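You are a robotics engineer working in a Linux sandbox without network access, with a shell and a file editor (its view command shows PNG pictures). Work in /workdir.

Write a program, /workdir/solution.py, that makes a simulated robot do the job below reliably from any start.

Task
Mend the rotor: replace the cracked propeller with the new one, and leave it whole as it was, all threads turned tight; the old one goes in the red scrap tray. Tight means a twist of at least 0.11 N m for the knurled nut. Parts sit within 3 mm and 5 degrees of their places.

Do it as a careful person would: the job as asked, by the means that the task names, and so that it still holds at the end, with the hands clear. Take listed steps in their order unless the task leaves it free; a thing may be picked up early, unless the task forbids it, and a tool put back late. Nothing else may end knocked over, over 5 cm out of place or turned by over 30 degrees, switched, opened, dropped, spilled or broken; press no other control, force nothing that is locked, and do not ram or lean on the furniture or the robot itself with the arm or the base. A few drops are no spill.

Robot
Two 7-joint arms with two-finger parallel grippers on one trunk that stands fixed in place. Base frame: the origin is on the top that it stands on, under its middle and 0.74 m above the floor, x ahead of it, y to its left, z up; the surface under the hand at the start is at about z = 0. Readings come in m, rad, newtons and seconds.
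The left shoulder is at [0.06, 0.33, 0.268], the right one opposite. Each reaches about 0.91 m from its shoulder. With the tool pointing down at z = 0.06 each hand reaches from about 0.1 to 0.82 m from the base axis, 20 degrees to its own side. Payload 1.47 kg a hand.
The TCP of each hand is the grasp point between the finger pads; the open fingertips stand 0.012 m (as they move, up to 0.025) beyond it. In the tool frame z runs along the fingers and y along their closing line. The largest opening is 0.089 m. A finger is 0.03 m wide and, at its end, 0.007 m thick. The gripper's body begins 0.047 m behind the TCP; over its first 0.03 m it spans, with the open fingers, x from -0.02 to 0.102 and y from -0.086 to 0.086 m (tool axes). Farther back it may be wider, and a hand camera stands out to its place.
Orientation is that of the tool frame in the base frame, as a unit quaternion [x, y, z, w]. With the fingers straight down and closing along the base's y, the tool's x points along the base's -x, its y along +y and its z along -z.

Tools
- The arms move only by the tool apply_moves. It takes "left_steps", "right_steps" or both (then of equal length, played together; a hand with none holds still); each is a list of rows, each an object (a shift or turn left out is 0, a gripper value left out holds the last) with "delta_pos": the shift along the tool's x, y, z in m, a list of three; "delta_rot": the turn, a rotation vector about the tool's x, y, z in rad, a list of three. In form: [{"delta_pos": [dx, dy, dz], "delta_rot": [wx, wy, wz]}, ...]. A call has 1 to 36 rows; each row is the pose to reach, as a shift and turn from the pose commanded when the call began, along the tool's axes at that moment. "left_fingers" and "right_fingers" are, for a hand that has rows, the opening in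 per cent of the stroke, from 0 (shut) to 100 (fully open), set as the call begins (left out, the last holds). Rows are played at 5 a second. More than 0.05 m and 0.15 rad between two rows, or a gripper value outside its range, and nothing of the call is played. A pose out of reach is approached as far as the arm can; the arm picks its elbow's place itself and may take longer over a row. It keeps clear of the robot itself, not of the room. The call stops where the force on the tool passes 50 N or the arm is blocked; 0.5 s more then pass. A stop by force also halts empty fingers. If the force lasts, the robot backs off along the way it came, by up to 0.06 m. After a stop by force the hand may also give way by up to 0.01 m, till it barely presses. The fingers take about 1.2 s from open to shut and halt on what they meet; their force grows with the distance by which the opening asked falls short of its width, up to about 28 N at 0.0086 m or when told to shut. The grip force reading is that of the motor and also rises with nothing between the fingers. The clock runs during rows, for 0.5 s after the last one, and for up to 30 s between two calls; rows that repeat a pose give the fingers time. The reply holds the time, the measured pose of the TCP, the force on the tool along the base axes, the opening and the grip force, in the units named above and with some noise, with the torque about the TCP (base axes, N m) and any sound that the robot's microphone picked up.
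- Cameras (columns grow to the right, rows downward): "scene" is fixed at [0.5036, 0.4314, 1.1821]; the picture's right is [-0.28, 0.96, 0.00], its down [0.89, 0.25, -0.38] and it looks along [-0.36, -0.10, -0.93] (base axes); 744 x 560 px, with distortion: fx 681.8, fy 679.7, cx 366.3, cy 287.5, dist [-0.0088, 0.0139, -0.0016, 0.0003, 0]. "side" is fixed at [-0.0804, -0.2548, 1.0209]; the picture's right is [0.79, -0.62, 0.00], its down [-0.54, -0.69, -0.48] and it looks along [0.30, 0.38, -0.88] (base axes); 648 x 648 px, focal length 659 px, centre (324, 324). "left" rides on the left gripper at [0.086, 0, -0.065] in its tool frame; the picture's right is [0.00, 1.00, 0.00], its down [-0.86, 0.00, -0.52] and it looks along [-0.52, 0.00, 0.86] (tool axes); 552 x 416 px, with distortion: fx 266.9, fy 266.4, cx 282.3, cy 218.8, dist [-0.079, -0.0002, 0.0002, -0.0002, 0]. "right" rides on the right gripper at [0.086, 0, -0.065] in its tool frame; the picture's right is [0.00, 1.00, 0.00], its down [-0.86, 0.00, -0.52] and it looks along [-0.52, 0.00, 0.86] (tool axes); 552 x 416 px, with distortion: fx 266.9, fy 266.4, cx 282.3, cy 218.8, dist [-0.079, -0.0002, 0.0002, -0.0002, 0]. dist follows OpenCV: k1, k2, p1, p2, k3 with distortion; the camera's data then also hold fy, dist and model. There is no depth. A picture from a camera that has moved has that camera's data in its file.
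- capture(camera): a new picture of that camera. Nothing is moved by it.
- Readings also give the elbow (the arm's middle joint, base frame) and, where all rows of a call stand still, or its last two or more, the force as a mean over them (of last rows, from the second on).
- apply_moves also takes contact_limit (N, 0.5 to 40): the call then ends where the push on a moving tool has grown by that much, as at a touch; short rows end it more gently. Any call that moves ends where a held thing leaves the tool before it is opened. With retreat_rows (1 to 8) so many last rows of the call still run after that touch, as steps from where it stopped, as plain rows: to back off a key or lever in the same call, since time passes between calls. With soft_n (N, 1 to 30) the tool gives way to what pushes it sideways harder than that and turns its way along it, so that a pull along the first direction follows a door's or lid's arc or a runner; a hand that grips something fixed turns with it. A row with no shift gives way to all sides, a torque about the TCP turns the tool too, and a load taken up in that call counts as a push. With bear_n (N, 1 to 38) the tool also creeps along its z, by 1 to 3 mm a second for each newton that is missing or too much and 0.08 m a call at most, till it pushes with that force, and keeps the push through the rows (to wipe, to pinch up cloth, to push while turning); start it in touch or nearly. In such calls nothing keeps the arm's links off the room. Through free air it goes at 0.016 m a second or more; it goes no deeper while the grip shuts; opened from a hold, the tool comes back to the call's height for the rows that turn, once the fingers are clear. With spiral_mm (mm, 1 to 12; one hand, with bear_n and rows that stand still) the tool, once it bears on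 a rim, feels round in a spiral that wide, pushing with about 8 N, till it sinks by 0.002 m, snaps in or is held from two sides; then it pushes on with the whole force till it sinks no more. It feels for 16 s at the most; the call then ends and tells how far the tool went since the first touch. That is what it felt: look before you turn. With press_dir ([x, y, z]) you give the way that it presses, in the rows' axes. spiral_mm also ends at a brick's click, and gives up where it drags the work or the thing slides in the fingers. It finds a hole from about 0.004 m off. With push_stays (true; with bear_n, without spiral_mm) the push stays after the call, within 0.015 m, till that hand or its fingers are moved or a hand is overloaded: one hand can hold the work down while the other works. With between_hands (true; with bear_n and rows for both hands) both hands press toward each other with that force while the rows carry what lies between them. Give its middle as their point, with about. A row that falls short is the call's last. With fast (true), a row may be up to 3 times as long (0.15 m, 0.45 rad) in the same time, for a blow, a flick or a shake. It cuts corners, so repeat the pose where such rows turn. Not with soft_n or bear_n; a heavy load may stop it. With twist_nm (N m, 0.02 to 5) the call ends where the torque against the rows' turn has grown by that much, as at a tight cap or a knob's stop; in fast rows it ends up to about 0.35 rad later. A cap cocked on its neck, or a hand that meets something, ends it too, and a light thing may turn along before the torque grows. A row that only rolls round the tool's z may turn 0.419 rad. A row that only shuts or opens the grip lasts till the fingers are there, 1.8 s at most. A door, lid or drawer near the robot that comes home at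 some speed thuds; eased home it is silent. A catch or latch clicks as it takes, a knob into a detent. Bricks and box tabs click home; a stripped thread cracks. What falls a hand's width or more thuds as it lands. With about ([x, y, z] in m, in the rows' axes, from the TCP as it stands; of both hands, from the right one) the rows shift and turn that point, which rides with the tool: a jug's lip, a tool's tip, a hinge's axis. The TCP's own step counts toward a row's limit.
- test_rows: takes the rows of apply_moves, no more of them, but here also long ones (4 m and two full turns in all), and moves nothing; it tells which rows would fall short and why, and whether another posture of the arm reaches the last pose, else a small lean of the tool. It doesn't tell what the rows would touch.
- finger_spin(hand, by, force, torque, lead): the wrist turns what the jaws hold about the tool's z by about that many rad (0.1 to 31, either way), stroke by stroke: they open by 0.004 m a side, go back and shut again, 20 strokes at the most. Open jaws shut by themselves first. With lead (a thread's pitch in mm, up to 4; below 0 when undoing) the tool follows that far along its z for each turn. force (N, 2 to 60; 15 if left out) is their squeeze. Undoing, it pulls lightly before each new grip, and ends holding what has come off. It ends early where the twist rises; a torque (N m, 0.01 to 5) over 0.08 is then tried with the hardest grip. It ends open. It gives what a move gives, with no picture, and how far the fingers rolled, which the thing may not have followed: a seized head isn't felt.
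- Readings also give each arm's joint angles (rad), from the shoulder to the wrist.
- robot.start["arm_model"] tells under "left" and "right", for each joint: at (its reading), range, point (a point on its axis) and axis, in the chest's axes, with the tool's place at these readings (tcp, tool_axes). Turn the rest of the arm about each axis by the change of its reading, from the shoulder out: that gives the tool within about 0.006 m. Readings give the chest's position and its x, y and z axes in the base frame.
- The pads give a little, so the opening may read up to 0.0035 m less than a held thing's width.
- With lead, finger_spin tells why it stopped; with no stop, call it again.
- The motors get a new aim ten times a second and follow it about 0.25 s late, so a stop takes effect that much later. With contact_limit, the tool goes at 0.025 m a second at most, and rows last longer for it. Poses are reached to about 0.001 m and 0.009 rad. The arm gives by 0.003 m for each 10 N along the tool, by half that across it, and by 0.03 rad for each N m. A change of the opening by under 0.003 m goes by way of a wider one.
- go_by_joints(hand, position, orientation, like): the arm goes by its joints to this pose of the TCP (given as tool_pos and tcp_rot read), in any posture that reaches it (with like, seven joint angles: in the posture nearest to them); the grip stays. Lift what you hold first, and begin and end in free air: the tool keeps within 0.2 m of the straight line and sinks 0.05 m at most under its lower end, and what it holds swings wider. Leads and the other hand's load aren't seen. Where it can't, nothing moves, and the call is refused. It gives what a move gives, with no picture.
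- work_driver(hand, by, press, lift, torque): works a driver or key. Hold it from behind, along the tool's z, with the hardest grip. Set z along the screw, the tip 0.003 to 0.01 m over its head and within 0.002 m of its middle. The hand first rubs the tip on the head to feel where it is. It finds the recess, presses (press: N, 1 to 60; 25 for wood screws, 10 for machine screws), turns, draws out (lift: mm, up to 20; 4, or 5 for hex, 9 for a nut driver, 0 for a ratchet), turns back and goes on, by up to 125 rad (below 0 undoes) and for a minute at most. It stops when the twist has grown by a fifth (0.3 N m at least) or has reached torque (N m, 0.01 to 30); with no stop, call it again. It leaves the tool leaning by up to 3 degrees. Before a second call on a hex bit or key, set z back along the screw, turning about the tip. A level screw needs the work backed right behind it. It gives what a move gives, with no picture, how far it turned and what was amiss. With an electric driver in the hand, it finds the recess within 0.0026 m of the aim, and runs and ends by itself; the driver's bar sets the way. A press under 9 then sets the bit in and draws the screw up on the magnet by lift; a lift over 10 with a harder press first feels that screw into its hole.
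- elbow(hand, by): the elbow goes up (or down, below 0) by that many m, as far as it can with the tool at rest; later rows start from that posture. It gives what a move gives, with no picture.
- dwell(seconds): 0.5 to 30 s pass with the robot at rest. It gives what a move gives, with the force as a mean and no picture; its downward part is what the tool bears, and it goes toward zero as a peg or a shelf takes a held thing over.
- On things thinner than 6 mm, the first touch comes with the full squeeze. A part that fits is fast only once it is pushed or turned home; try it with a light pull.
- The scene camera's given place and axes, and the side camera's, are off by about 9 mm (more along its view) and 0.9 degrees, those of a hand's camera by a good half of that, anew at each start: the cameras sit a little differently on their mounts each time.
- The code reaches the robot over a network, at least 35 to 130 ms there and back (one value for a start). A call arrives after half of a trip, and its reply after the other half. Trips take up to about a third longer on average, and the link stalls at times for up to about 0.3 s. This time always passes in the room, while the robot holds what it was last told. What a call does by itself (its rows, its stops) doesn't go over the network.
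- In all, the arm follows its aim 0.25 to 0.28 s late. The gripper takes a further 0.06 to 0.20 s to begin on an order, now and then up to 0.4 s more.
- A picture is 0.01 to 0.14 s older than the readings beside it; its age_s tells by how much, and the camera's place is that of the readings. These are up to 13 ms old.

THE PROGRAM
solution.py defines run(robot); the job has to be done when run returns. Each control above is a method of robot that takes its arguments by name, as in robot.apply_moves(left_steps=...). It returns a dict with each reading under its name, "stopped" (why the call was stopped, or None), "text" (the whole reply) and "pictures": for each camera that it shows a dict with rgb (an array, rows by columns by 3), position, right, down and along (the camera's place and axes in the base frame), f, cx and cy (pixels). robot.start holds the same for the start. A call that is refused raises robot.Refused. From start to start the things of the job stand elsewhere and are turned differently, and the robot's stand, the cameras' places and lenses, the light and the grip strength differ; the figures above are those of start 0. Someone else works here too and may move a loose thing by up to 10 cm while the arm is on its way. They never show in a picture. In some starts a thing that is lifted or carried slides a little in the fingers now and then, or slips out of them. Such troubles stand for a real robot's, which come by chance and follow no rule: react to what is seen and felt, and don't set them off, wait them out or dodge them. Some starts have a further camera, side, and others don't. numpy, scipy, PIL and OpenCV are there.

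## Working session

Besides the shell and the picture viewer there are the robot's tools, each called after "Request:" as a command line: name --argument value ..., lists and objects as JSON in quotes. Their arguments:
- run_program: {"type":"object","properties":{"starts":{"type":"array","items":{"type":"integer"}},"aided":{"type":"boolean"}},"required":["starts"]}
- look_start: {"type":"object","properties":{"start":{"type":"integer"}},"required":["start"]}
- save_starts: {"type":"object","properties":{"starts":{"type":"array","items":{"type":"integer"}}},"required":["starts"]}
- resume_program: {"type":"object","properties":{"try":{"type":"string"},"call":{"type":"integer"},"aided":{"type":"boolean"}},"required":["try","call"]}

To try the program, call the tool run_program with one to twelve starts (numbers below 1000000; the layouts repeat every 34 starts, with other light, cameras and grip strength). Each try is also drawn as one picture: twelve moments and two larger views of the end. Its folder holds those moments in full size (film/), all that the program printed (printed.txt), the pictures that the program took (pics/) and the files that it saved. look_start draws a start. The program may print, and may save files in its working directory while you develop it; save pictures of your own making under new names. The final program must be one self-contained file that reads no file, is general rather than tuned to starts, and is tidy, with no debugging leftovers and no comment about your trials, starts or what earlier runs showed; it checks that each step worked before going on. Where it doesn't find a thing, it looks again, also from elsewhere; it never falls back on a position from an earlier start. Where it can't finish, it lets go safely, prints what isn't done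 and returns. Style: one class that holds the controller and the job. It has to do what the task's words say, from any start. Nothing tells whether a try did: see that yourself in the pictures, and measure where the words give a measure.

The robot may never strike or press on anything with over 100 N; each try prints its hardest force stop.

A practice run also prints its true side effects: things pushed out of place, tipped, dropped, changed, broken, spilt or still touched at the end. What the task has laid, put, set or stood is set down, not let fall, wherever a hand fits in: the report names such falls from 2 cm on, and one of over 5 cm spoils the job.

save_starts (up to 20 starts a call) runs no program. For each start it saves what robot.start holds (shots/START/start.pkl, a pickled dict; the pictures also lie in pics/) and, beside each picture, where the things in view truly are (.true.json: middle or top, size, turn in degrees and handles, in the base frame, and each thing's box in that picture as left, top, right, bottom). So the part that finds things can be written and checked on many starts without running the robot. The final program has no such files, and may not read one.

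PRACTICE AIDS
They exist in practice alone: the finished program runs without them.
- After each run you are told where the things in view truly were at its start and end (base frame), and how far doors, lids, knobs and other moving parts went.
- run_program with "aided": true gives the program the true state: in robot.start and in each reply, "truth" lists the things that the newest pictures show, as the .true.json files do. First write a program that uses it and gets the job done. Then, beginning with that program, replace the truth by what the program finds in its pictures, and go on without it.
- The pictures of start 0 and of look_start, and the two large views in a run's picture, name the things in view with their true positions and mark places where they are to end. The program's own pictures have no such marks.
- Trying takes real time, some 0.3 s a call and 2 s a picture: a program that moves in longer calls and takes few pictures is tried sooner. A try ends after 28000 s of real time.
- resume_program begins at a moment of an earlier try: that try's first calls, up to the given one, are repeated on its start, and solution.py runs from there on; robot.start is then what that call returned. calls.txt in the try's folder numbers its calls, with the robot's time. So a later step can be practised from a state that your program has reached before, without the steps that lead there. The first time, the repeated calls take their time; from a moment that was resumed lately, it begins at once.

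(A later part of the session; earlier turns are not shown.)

View /tmp/s0.png

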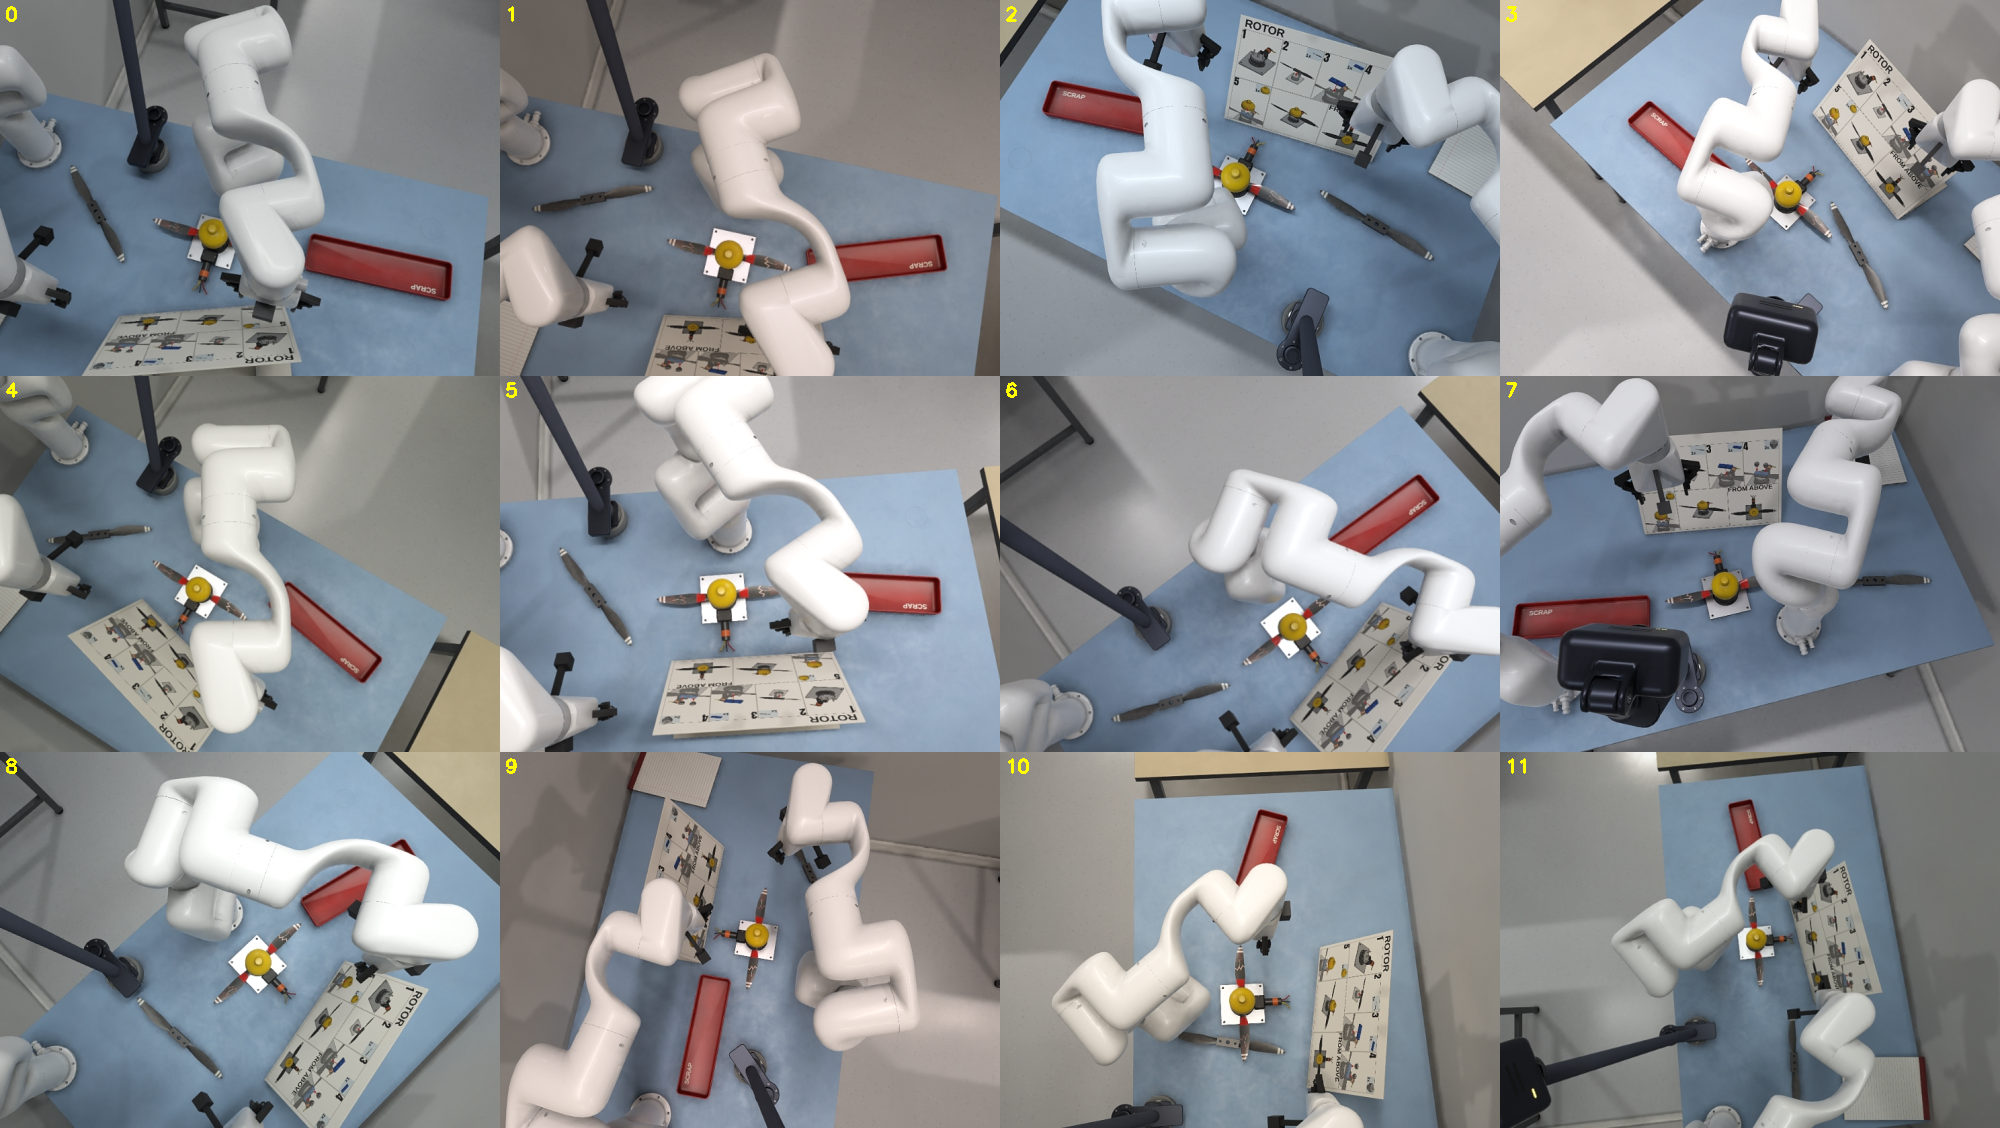

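View /tmp/leaf.png

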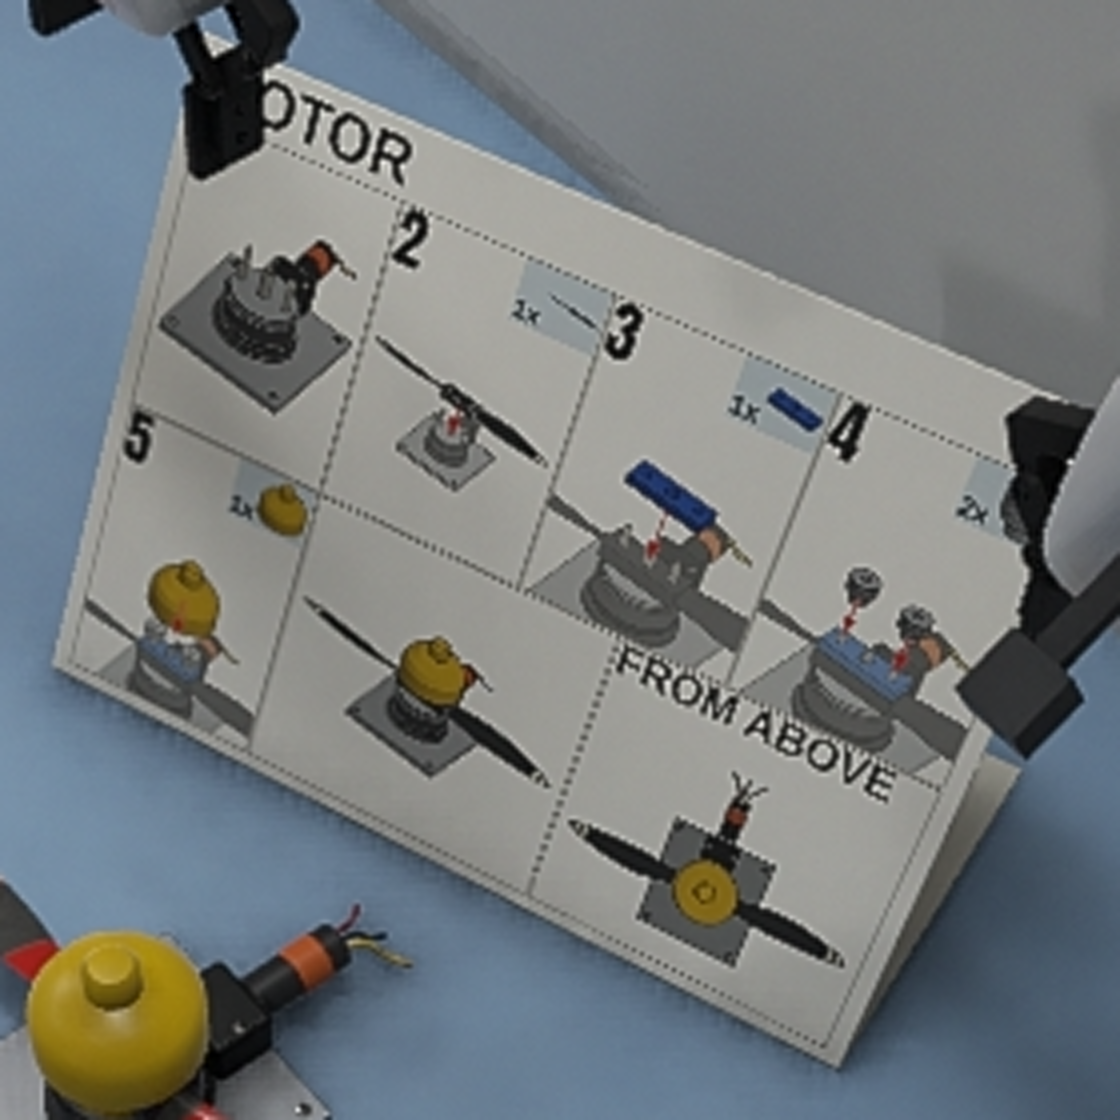

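View /tmp/s1.png

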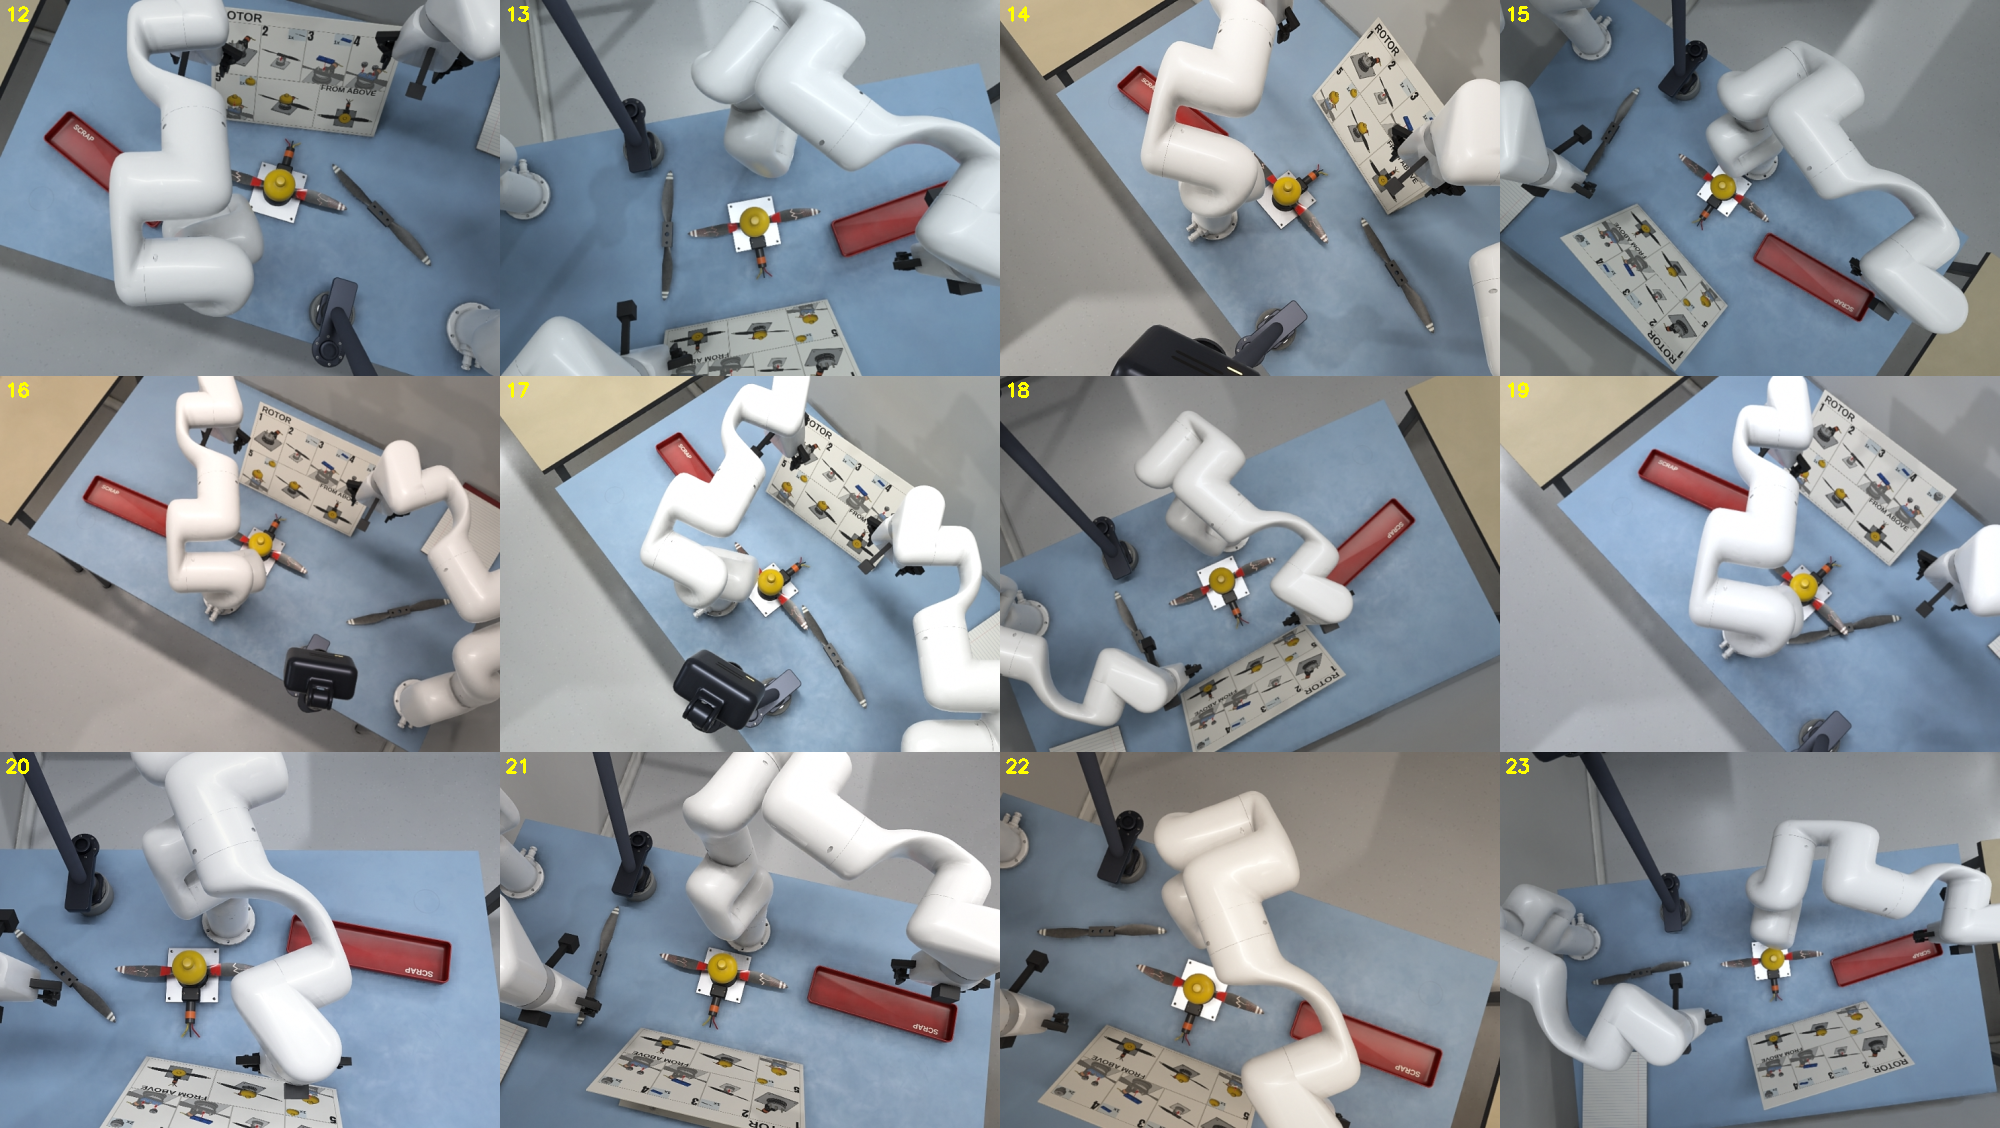

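View /tmp/s2.png

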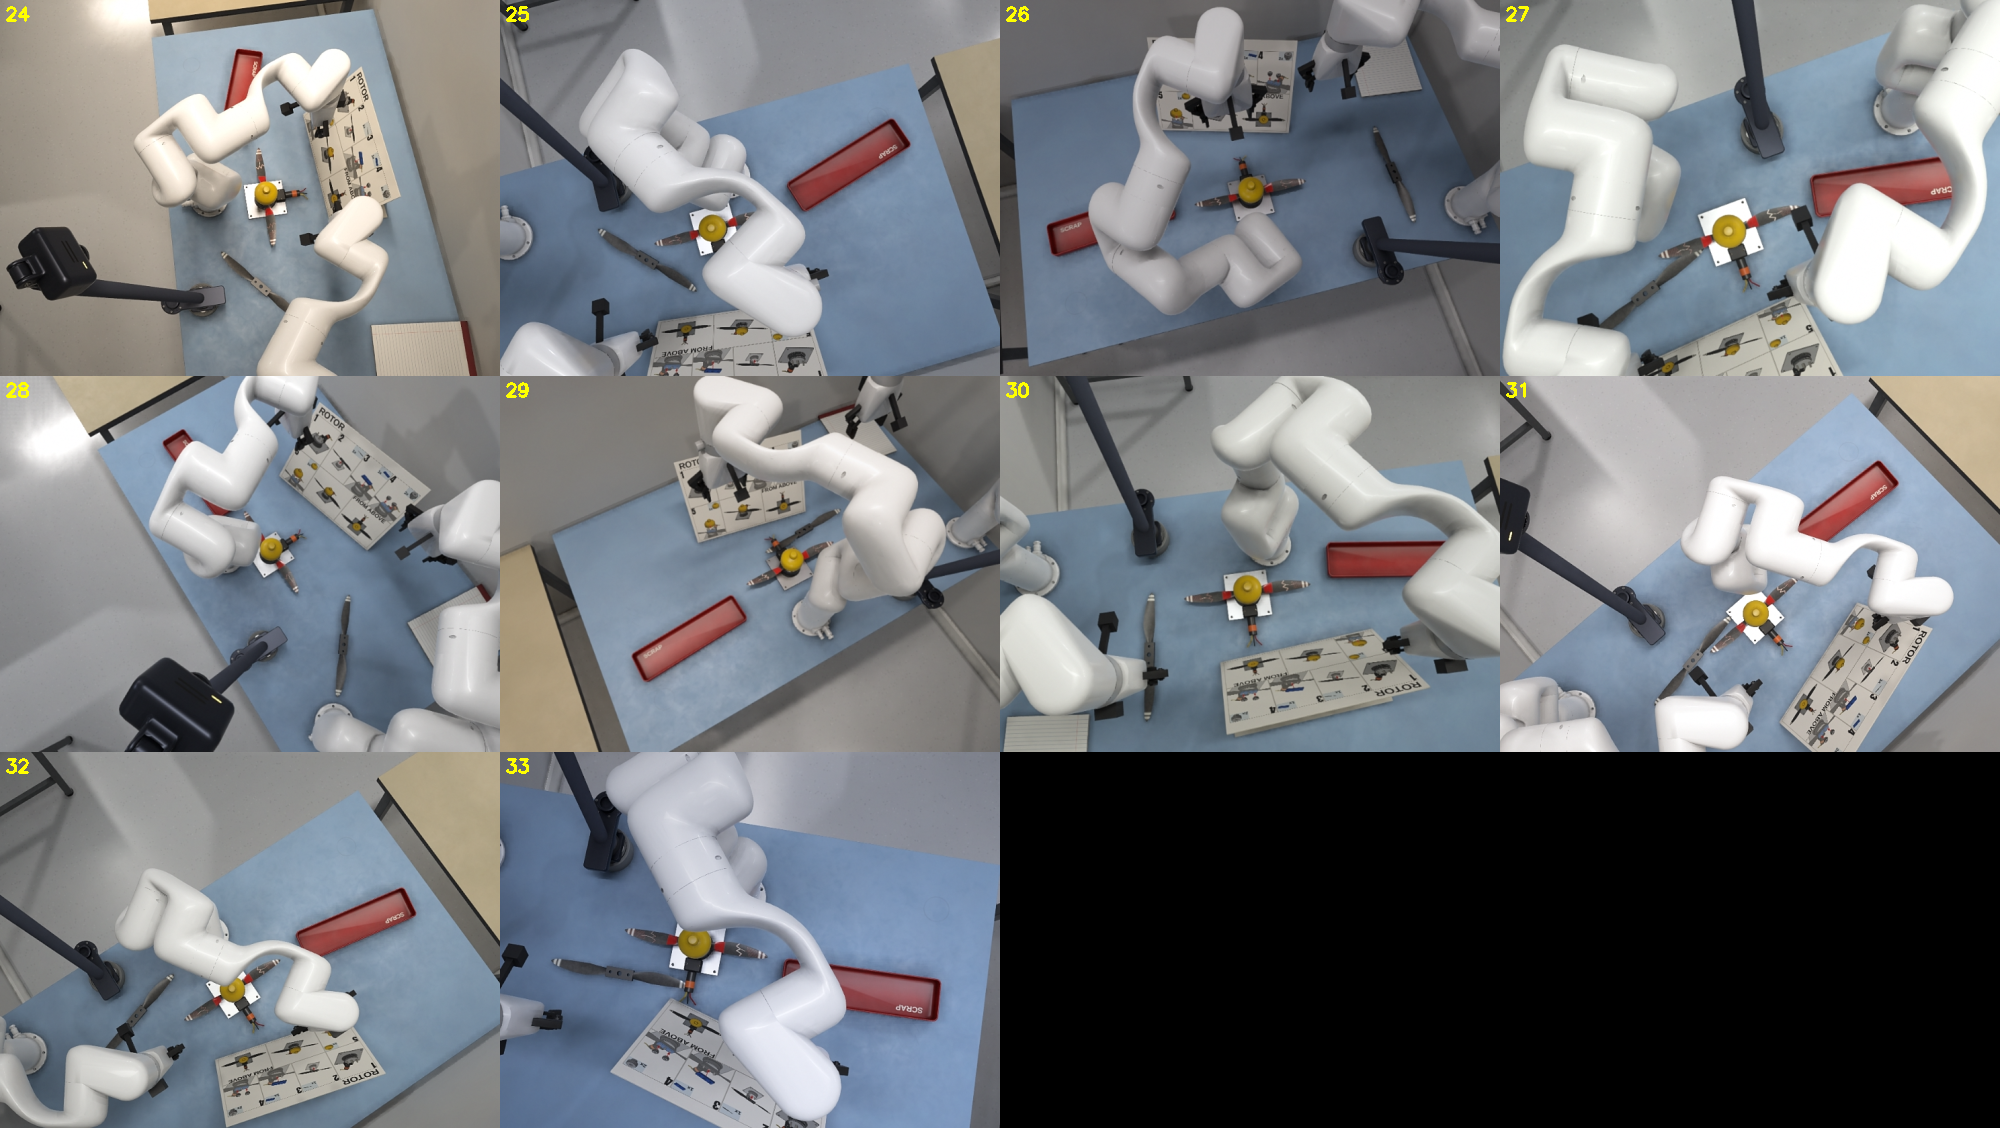

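```bash
cd /workdir; cat > dev/base.py <<'E'
import numpy as np, time, cv2, pickle
from scipy.spatial.transform import Rotation as Rot
np.set_printoptions(precision=4,suppress=True,linewidth=200)
def down(yaw,tilt=0.0):
    return Rot.from_euler('z',yaw).as_matrix()@np.diag([-1.,1,-1])@Rot.from_euler('y',tilt).as_matrix()
class B:
    def __init__(s,robot):
        s.r=robot; s.last=robot.start
    def pose(s,h):
        return np.array(s.last[h+'_tool_pos']),Rot.from_quat(s.last[h+'_tcp_rot']).as_matrix()
    def rows(s,h,p,R,step=0.04,rstep=0.13,hold=0):
        p0,R0=s.pose(h)
        if R is None: R=R0
        d=R0.T@(np.array(p)-p0); w=Rot.from_matrix(R0.T@R).as_rotvec()
        n=int(max(1,np.ceil(np.linalg.norm(d)/step),np.ceil(np.linalg.norm(w)/rstep)))
        rows=[{'delta_pos':(d*k/n).tolist(),'delta_rot':(w*k/n).tolist()} for k in range(1,n+1)]
        return rows+[rows[-1]]*hold
    def call(s,name,verbose=True,**kw):
        t=time.time()
        r=getattr(s.r,name)(**kw)
        if 'left_tool_pos' in r: s.last=r
        h=kw.get('hand') or ('left' if 'left_steps' in kw else 'right')
        if verbose:
            ex=[l for l in r['text'].split('\n') if not l.startswith(('left_','right_','chest','t:'))]
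            print(name,{k:v for k,v in kw.items() if not k.endswith('steps')},'t',r.get('t'),'stop',r.get('stopped'),[r.get(h+k) for k in('_tool_pos','_wrist_force','_moment','_opening','_gripper_force')],ex,list(r.get('pictures',{})),'%.1fs'%(time.time()-t))
        return r
    def move(s,h,p,R=None,f=None,step=0.04,rstep=0.13,hold=0,**kw):
        rows=s.rows(h,p,R,step,rstep,hold)
        while len(rows)>36:
            s.call('apply_moves',**{h+'_steps':rows[:30]})
            rows=s.rows(h,p,R,step,rstep,hold)
        if f is not None: kw[h+'_fingers']=f
        return s.call('apply_moves',**{h+'_steps':rows},**kw)
    def grip(s,h,f,n=1):
        return s.call('apply_moves',**{h+'_steps':[{}]*n,h+'_fingers':f})
    def cap(s,c):
        return s.call('capture',camera=c)['pictures'][c]
E
cat > dev/e1.py <<'E'
def run(robot):
    b=B(robot)
    print(dir(robot))
    print(robot.start.get('truth'))
    for h in('left','right'):
      for (x,y) in[(0.195,0.25),(0.195,0.3),(0.245,0.3)]:
        for yaw in range(-180,180,45):
            p0,R0=b.pose(h); R=down(np.radians(yaw))
            rows=[]
            for z in(0.3,0.2,0.12,0.05):
                rows.append({'delta_pos':(R0.T@(np.array([x,y,z])-p0)).tolist(),'delta_rot':Rot.from_matrix(R0.T@R).as_rotvec().tolist()})
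            try:
                r=robot.test_rows(**{h+'_steps':rows})
                print(h,x,y,yaw,r['text'])
            except robot.Refused as e: print(h,x,y,yaw,'refused',e)
    print(r)
    r=b.move('left',[0.33,0.4,0.35])
    print(r['text']); print(r.keys())
    b.cap('left')
E
cat dev/base.py dev/e1.py > solution.py
```

```text
(no output)
```

Request:
run_program --starts '[0]' --aided true

```text
start 0: the program ran to its end; ended at 6 s after 50 calls; force stops 0; side effects: none; picture: runs/003_start0/film.png
truly, at the start (base frame, m): new propeller middle [0.201, -0.092, 0.007], turned 48.0 degrees; spinner middle [0.195, 0.25, 0.091], turned -90.0 degrees; cracked propeller middle [0.195, 0.25, 0.049], turned -90.0 degrees; red scrap tray top [0.154, 0.679, 0.004], turned -88.0 degrees; rotor leaflet middle [0.468, 0.302, 0.133], turned -70.0 degrees
truly, at the end (base frame, m): new propeller middle [0.201, -0.092, 0.007], turned 48.0 degrees; spinner middle [0.195, 0.25, 0.091], turned -90.0 degrees; cracked propeller middle [0.195, 0.25, 0.049], turned -90.0 degrees; red scrap tray top [0.154, 0.679, 0.004], turned -88.0 degrees; rotor leaflet middle [0.468, 0.302, 0.133], turned -70.0 degrees
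row 1: joint 7 at its end (1 is at the shoulder); short by 0.113 m and 0.733 rad; another posture of the arm reaches the last pose)', 'right hand would fall short': 'row 1, 2, 3, 4 (row 1: joint 7 at its end (1 is at the shoulder); short by 0.113 m and 0.733 rad; another posture of the arm reaches the last pose)', 'truth': [{'name': 'new propeller', 'centre': [0.201, -0.092, 0.007], 'size': [0.34, 0.034, 0.013], 'yaw': 48.0, 'tilt': 0, 'foot_top_z': [0.0, 0.013]}, {'name': 'spinner', 'centre': [0.195, 0.25, 0.091], 'size': [0.074, 0.074, 0.055], 'yaw': -90.0, 'tilt': 0, 'foot_top_z': [0.064, 0.119]}, {'name': 'cracked propeller', 'centre': [0.195, 0.25, 0.049], 'size': [0.34, 0.034, 0.013], 'yaw': -90.0, 'tilt': 0, 'foot_top_z': [0.042, 0.055]}, {'name': 'red scrap tray', 'top': [0.154, 0.679, 0.004], 'size': [0.362, 0.092], 'yaw': -88.0}, {'name': 'rotor leaflet', 'centre': [0.468, 0.302, 0.133], 'size': [0.42, 0.193, 0.265], 'yaw': -70.0, 'tilt': 0, 'foot_top_z': [0.0, 0.265]}], 'pictures': {}}
apply_moves {} t 6.0 stop None [[0.3296, 0.4001, 0.349], [-1.0, 0.2, -0.1], [0.02, -0.03, 0.0], 0.0889, 0.0] ["left joints allow a turn about the tool's z of: [6.283, -1.745]"] [] 1.1s
t: 6.0
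left_tool_pos: [0.3296, 0.4001, 0.349]
left_tcp_rot: [0.0, 1.0, 0.001, 0.001]
left_wrist_force: [-1.0, 0.2, -0.1]
left_moment: [0.02, -0.03, 0.0]
left_opening: 0.0889
left_gripper_force: 0.0
left_joint angles: [-0.686, -0.716, 0.279, 2.274, 0.182, 1.56, 2.669]
left_elbow: [-0.0509, 0.2233, 0.5224]
right_tool_pos: [0.4628, 0.0066, 0.3146]
right_tcp_rot: [0.0, 1.0, 0.0, 0.0]
right_wrist_force: [-0.1, 0.3, 0.1]
right_moment: [0.0, -0.01, 0.0]
right_opening: 0.0887
right_gripper_force: 0.0
right_joint angles: [0.536, 0.161, 0.178, 1.6, -0.03, 1.384, -2.424]
right_elbow: [0.1383, -0.2707, 0.553]
left joints allow a turn about the tool's z of: [6.283, -1.745]
chest position: [-0.0002, 0.0002, 0.2682]
chest axes: [[1.0, 0.0, 0.0], [0.0, 1.0, 0.0], [0.0, 0.0, 1.0]]
dict_keys(['stopped', 'text', 't', 'left_tool_pos', 'left_tcp_rot', 'left_wrist_force', 'left_moment', 'left_opening', 'left_gripper_force', 'left_joint angles', 'left_elbow', 'right_tool_pos', 'right_tcp_rot', 'right_wrist_force', 'right_moment', 'right_opening', 'right_gripper_force', 'right_joint angles', 'right_elbow', "left joints allow a turn about the tool's z of", 'chest position', 'chest axes', 'truth', 'pictures'])
capture {'camera': 'left'} t None stop None [None, None, None, None, None] ['taken'] ['left'] 1.2s
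```

```bash
cd /workdir; ls runs/* ; cut -c1-330 runs/003_start0/printed.txt | head -56; head -5 runs/003_start0/calls.txt
```

```text
calls.txt
film
film.png
pics
printed.txt
solution.py
['Refused', '__class__', '__delattr__', '__dict__', '__dir__', '__doc__', '__eq__', '__firstlineno__', '__format__', '__ge__', '__getattr__', '__getattribute__', '__getstate__', '__gt__', '__hash__', '__init__', '__init_subclass__', '__le__', '__lt__', '__module__', '__ne__', '__new__', '__reduce__', '__reduce_ex__', '__repr__',
[{'name': 'new propeller', 'centre': [0.201, -0.092, 0.007], 'size': [0.34, 0.034, 0.013], 'yaw': 48.0, 'tilt': 0, 'foot_top_z': [0.0, 0.013]}, {'name': 'spinner', 'centre': [0.195, 0.25, 0.091], 'size': [0.074, 0.074, 0.055], 'yaw': -90.0, 'tilt': 0, 'foot_top_z': [0.064, 0.119]}, {'name': 'cracked propeller', 'centre': [0.195,
left 0.195 0.25 -180 left hand would fall short: row 4 (row 4: joint 2, 4 at its end (1 is at the shoulder); short by 0.023 m and 0.0 rad; another posture of the arm reaches the last pose)
left 0.195 0.25 -135 left hand would fall short: row 4 (row 4: the arm would meet the robot's body; short by 0.071 m and 0.0 rad; another posture of the arm reaches the last pose)
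left 0.195 0.25 -90 left hand would fall short: row 4 (row 4: joint 2, 4 at its end (1 is at the shoulder); short by 0.023 m and 0.0 rad; another posture of the arm reaches the last pose)
left 0.195 0.25 -45 left hand would fall short: row 2, 3, 4 (row 2: the arm would meet the robot's body; short by 0.03 m and 0.0 rad; no clear posture reaches the last pose from here; it does with the tool turned by [0.0, 0.262, 0.0] rad about the base axes)
left 0.195 0.25 0 left hand would fall short: row 2, 3, 4 (row 2: the arm would meet the robot's body; short by 0.055 m and 0.0 rad; another posture of the arm reaches the last pose)
left 0.195 0.25 45 left hand would fall short: row 1, 2, 3, 4 (row 1: the arm would meet the robot's body; short by 0.049 m and 0.157 rad; another posture of the arm reaches the last pose)
left 0.195 0.25 90 left hand would fall short: row 1, 2, 3, 4 (row 1: the arm would meet the robot's body; short by 0.068 m and 0.419 rad; another posture of the arm reaches the last pose)
left 0.195 0.25 135 left hand would fall short: row 2, 3, 4 (row 2: joint 1, 2 at its end (1 is at the shoulder); short by 0.081 m and 0.0 rad; another posture of the arm reaches the last pose)
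left 0.195 0.3 -180 left hand would fall short: row 4 (row 4: joint 2, 4 at its end (1 is at the shoulder); short by 0.048 m and 0.0 rad; another posture of the arm reaches the last pose)
left 0.195 0.3 -135 left hand would fall short: row 3, 4 (row 3: the arm would meet the robot's body; short by 0.014 m and 0.0 rad; no clear posture reaches the last pose from here; it does with the tool turned by [0.192, 0.192, 0.0] rad about the base axes)
left 0.195 0.3 -90 left hand would fall short: row 2, 3, 4 (row 2: the arm would meet the robot's body; short by 0.05 m and 0.0 rad; no clear posture reaches the last pose from here; it does with the tool turned by [0.0, 0.524, 0.0] rad about the base axes)
left 0.195 0.3 -45 left hand would fall short: row 2, 3, 4 (row 2: the arm would meet the robot's body; short by 0.036 m and 0.0 rad; no clear posture reaches the last pose from here; it does with the tool turned by [-0.192, 0.192, 0.0] rad about the base axes)
left 0.195 0.3 0 left hand would fall short: row 2, 3, 4 (row 2: the arm would meet the robot's body; short by 0.057 m and 0.0 rad; no clear posture reaches the last pose from here; it does with the tool turned by [0.0, 0.524, 0.0] rad about the base axes)
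left 0.195 0.3 45 left hand would fall short: row 1, 2, 3, 4 (row 1: the arm would meet the robot's body; short by 0.044 m and 0.175 rad; no clear posture reaches the last pose from here; it does with the tool turned by [0.0, 0.262, 0.0] rad about the base axes)
left 0.195 0.3 90 left hand would fall short: row 1, 2, 3, 4 (row 1: the arm would meet the robot's body; short by 0.055 m and 0.401 rad; no clear posture reaches the last pose from here; it does with the tool turned by [0.0, 0.524, 0.0] rad about the base axes)
left 0.195 0.3 135 left hand would fall short: row 1, 2, 3, 4 (row 1: the arm would meet the robot's body; short by 0.063 m and 0.698 rad; another posture of the arm reaches the last pose)
left 0.245 0.3 -180 every row is in reach
left 0.245 0.3 -135 every row is in reach
left 0.245 0.3 -90 every row is in reach
left 0.245 0.3 -45 every row is in reach
left 0.245 0.3 0 left hand would fall short: row 4 (row 4: the arm would meet the robot's body; short by 0.044 m and 0.0 rad; another posture of the arm reaches the last pose)
left 0.245 0.3 45 left hand would fall short: row 2, 3, 4 (row 2: the arm would meet the robot's body; short by 0.096 m and 0.0 rad; another posture of the arm reaches the last pose)
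left 0.245 0.3 90 left hand would fall short: row 1, 2, 3, 4 (row 1: the arm would meet the robot's body; short by 0.012 m and 0.105 rad; another posture of the arm reaches the last pose)
left 0.245 0.3 135 left hand would fall short: row 2, 3, 4 (row 2: the arm would meet the robot's body; short by 0.091 m and 0.0 rad; another posture of the arm reaches the last pose)
right 0.195 0.25 -180 right hand would fall short: row 2, 3, 4 (row 2: the arm would meet the other arm; short by 0.063 m and 0.0 rad; no clear posture reaches the last pose from here; it does with the tool turned by [0.262, 0.0, 0.0] rad about the base axes)
right 0.195 0.25 -135 right hand would fall short: row 1, 2, 3, 4 (row 1: the arm would meet the other arm; short by 0.024 m and 0.157 rad; no clear posture reaches the last pose from here; it does with the tool turned by [0.192, 0.192, 0.0] rad about the base axes)
right 0.195 0.25 -90 right hand would fall short: row 1, 2, 3, 4 (row 1: the arm would meet the other arm; short by 0.026 m and 0.105 rad; no clear posture reaches the last pose from here; it does with the tool turned by [0.0, 0.262, 0.0] rad about the base axes)
right 0.195 0.25 -45 right hand would fall short: row 2, 3, 4 (row 2: the arm would meet the other arm; short by 0.083 m and 0.0 rad; no clear posture reaches the last pose from here; it does with the tool turned by [0.0, 0.262, 0.0] rad about the base axes)
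right 0.195 0.25 0 right hand would fall short: row 1, 2, 3, 4 (row 1: the arm would meet the other arm; short by 0.046 m and 0.0 rad; no clear posture reaches the last pose from here; it does with the tool turned by [-0.192, 0.192, 0.0] rad about the base axes)
right 0.195 0.25 45 right hand would fall short: row 1, 2, 3, 4 (row 1: the arm would meet the other arm; short by 0.019 m and 0.035 rad; no clear posture reaches the last pose from here; it does with the tool turned by [-0.192, 0.192, 0.0] rad about the base axes)
right 0.195 0.25 90 right hand would fall short: row 1, 2, 3, 4 (row 1: the arm would meet the other arm; short by 0.029 m and 0.122 rad; no clear posture reaches the last pose from here; it does with the tool turned by [-0.192, 0.192, 0.0] rad about the base axes)
right 0.195 0.25 135 right hand would fall short: row 1, 2, 3, 4 (row 1: joint 7 at its end (1 is at the shoulder); short by 0.084 m and 0.541 rad; no clear posture reaches the last pose from here; it does with the tool turned by [-0.192, 0.192, 0.0] rad about the base axes)
right 0.195 0.3 -180 right hand would fall short: row 1, 2, 3, 4 (row 1: the arm would meet the other arm; short by 0.025 m and 0.209 rad; no clear posture reaches the last pose from here; it does with the tool turned by [0.0, 0.262, 0.0] rad about the base axes)
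right 0.195 0.3 -135 right hand would fall short: row 1, 2, 3, 4 (row 1: the arm would meet the other arm; short by 0.025 m and 0.14 rad; no clear posture reaches the last pose from here; it does with the tool turned by [0.192, 0.192, 0.0] rad about the base axes)
right 0.195 0.3 -90 right hand would fall short: row 1, 2, 3, 4 (row 1: the arm would meet the other arm; short by 0.035 m and 0.14 rad; no clear posture reaches the last pose from here; it does with the tool turned by [0.367, 0.367, 0.0] rad about the base axes)
right 0.195 0.3 -45 right hand would fall short: row 1, 2, 3, 4 (row 1: the arm would meet the other arm; short by 0.025 m and 0.052 rad; no clear posture reaches the last pose from here; it does with the tool turned by [0.0, 0.262, 0.0] rad about the base axes)
right 0.195 0.3 0 right hand would fall short: row 1, 2, 3, 4 (row 1: the arm would meet the other arm; short by 0.056 m and 0.0 rad; no clear posture reaches the last pose from here; it does with the tool turned by [0.367, 0.367, 0.0] rad about the base axes)
right 0.195 0.3 45 right hand would fall short: row 1, 2, 3, 4 (row 1: the arm would meet the other arm; short by 0.025 m and 0.052 rad; no clear posture reaches the last pose from here; it does with the tool turned by [0.0, 0.262, 0.0] rad about the base axes)
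right 0.195 0.3 90 right hand would fall short: row 1, 2, 3, 4 (row 1: the arm would meet the other arm; short by 0.032 m and 0.122 rad; no clear posture reaches the last pose from here; it does with the tool turned by [0.367, 0.367, 0.0] rad about the base axes)
right 0.195 0.3 135 right hand would fall short: row 1, 2, 3, 4 (row 1: joint 7 at its end (1 is at the shoulder); short by 0.106 m and 0.628 rad; no clear posture reaches the last pose from here; it does with the tool turned by [0.0, 0.262, 0.0] rad about the base axes)
right 0.245 0.3 -180 every row is in reach
right 0.245 0.3 -135 every row is in reach
right 0.245 0.3 -90 right hand would fall short: row 2, 3, 4 (row 2: the arm would meet the other arm; short by 0.01 m and 0.0 rad; another posture of the arm reaches the last pose)
right 0.245 0.3 -45 every row is in reach
right 0.245 0.3 0 right hand would fall short: row 2, 3, 4 (row 2: the arm would meet the other arm; short by 0.035 m and 0.0 rad; another posture of the arm reaches the last pose)
right 0.245 0.3 45 every row is in reach
right 0.245 0.3 90 right hand would fall short: row 1, 2, 3, 4 (row 1: joint 7 at its end (1 is at the shoulder); short by 0.009 m and 0.035 rad; another posture of the arm reaches the last pose)
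right 0.245 0.3 135 right hand would fall short: row 1, 2, 3, 4 (row 1: joint 7 at its end (1 is at the shoulder); short by 0.113 m and 0.733 rad; another posture of the arm reaches the last pose)
{'stopped': None, 'text': 'right hand would fall short: row 1, 2, 3, 4 (row 1: joint 7 at its end (1 is at the shoulder); short by 0.113 m and 0.733 rad; another posture of the arm reaches the last pose)', 'right hand would fall short': 'row 1, 2, 3, 4 (row 1: joint 7 at its end (1 is at the shoulder); short by 0.113 m and 0.733
apply_moves {} t 6.0 stop None [[0.3296, 0.4001, 0.349], [-1.0, 0.2, -0.1], [0.02, -0.03, 0.0], 0.0889, 0.0] ["left joints allow a turn about the tool's z of: [6.283, -1.745]"] [] 1.1s
t: 6.0
left_tool_pos: [0.3296, 0.4001, 0.349]
left_tcp_rot: [0.0, 1.0, 0.001, 0.001]
left_wrist_force: [-1.0, 0.2, -0.1]
1 0.1 s test_rows
2 0.2 s test_rows
3 0.3 s test_rows
4 0.4 s test_rows
5 0.5 s test_rows
```

```bash
cd /workdir; cat > dev/e2.py <<'E'
def scan(b,h,x,y,zs=(0.2,0.12,0.08,0.05),yaws=range(-90,181,30)):
    for yaw in yaws:
        p0,R0=b.pose(h); R=down(np.radians(yaw))
        rows=[]
        for z in zs:
            rows.append({'delta_pos':(R0.T@(np.array([x,y,z])-p0)).tolist(),'delta_rot':Rot.from_matrix(R0.T@R).as_rotvec().tolist()})
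        r=b.r.test_rows(**{h+'_steps':rows})
        print(h,x,y,yaw,r['text'][:150])
def run(robot):
    b=B(robot)
    b.move('left',[0.3,0.6,0.38],down(0.8))
    b.move('left',[0.06,0.72,0.38],down(1.57))
    print(b.last['text'])
    b.move('right',[0.25,0.15,0.3],down(0.9),f=50)
    print(b.last['text'])
    b.cap('scene'); b.cap('right')
    scan(b,'right',0.195,0.3)
    scan(b,'right',0.195,0.25)
    b.move('right',[0.195,0.25,0.16],down(np.pi/2),f=100)
    print(b.last['text'])
    b.cap('scene'); b.cap('right'); b.cap('side')
E
cat dev/base.py dev/e2.py > solution.py
```

```text
(no output)
```

Request:
run_program --starts '[0]' --aided true

```text
start 0: the program ran to its end; ended at 11 s after 29 calls; force stops 0; side effects: none; picture: runs/004_start0/film.png
truly, at the start (base frame, m): new propeller middle [0.201, -0.092, 0.007], turned 48.0 degrees; spinner middle [0.195, 0.25, 0.091], turned -90.0 degrees; cracked propeller middle [0.195, 0.25, 0.049], turned -90.0 degrees; red scrap tray top [0.154, 0.679, 0.004], turned -88.0 degrees; rotor leaflet middle [0.468, 0.302, 0.133], turned -70.0 degrees
truly, at the end (base frame, m): new propeller middle [0.201, -0.092, 0.007], turned 48.0 degrees; spinner middle [0.195, 0.25, 0.091], turned -90.0 degrees; cracked propeller middle [0.195, 0.25, 0.049], turned -90.0 degrees; red scrap tray top [0.154, 0.679, 0.004], turned -88.0 degrees; rotor leaflet middle [0.468, 0.302, 0.133], turned -70.0 degrees; scrap tray middle [0.154, 0.679, 0.015], turned -88.0 degrees
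by 0.033 m and 0.087 rad; another posture of the arm reach
right 0.195 0.25 60 right hand would fall short: row 1, 2, 3, 4 (row 1: the arm would meet the other arm; short by 0.027 m and 0.035 rad; another posture of the arm reach
right 0.195 0.25 90 right hand would fall short: row 1, 2, 3, 4 (row 1: the arm would meet the other arm; short by 0.025 m and 0.105 rad; another posture of the arm reach
right 0.195 0.25 120 right hand would fall short: row 1, 2, 3, 4 (row 1: the arm would meet the other arm; short by 0.04 m and 0.314 rad; another posture of the arm reache
right 0.195 0.25 150 right hand would fall short: row 1, 2, 3, 4 (row 1: joint 7 at its end (1 is at the shoulder); short by 0.062 m and 0.716 rad; another posture of the 
right 0.195 0.25 180 right hand would fall short: row 1, 2, 3, 4 (row 1: joint 7 at its end (1 is at the shoulder); short by 0.083 m and 1.222 rad; another posture of the 
apply_moves {'right_fingers': 100} t 11.0 stop None [[0.2025, 0.2386, 0.1776], [0.3, -0.3, -0.2], [0.01, 0.0, -0.01], 0.0887, 0.0] ['right hand out of reach, approached as far as the arm can: row 6 (row 6: the arm would meet the other arm; short by 0.023 m and 0.087 rad)', "right joints allow a turn about the tool's z of: [0.873, -0.349]"] [] 1.9s
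t: 11.0
left_tool_pos: [0.0617, 0.7208, 0.3813]
left_tcp_rot: [-0.705, 0.709, 0.003, -0.001]
left_wrist_force: [0.4, -0.1, -0.1]
left_moment: [0.0, 0.0, 0.03]
left_opening: 0.0889
left_gripper_force: 0.1
left_joint angles: [-1.915, -0.298, 0.288, 1.892, 0.079, 1.531, 3.067]
left_elbow: [0.0872, 0.2984, 0.5612]
right_tool_pos: [0.2025, 0.2386, 0.1776]
right_tcp_rot: [-0.677, 0.736, 0.001, 0.0]
right_wrist_force: [0.3, -0.3, -0.2]
right_moment: [0.01, 0.0, -0.01]
right_opening: 0.0887
right_gripper_force: 0.0
right_joint angles: [0.737, 0.545, 0.744, 1.602, -0.393, 1.15, -3.058]
right_elbow: [0.1726, -0.181, 0.5005]
right hand out of reach, approached as far as the arm can: row 6 (row 6: the arm would meet the other arm; short by 0.023 m and 0.087 rad)
right joints allow a turn about the tool's z of: [0.873, -0.349]
chest position: [-0.0002, 0.0002, 0.2682]
chest axes: [[1.0, 0.0, 0.0], [0.0, 1.0, 0.0], [0.0, 0.0, 1.0]]
capture {'camera': 'scene'} t None stop None [None, None, None, None, None] ['taken'] ['scene'] 1.1s
capture {'camera': 'right'} t None stop None [None, None, None, None, None] ['taken'] ['right'] 0.8s
capture {'camera': 'side'} t None stop None [None, None, None, None, None] ['taken'] ['side'] 0.9s
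```

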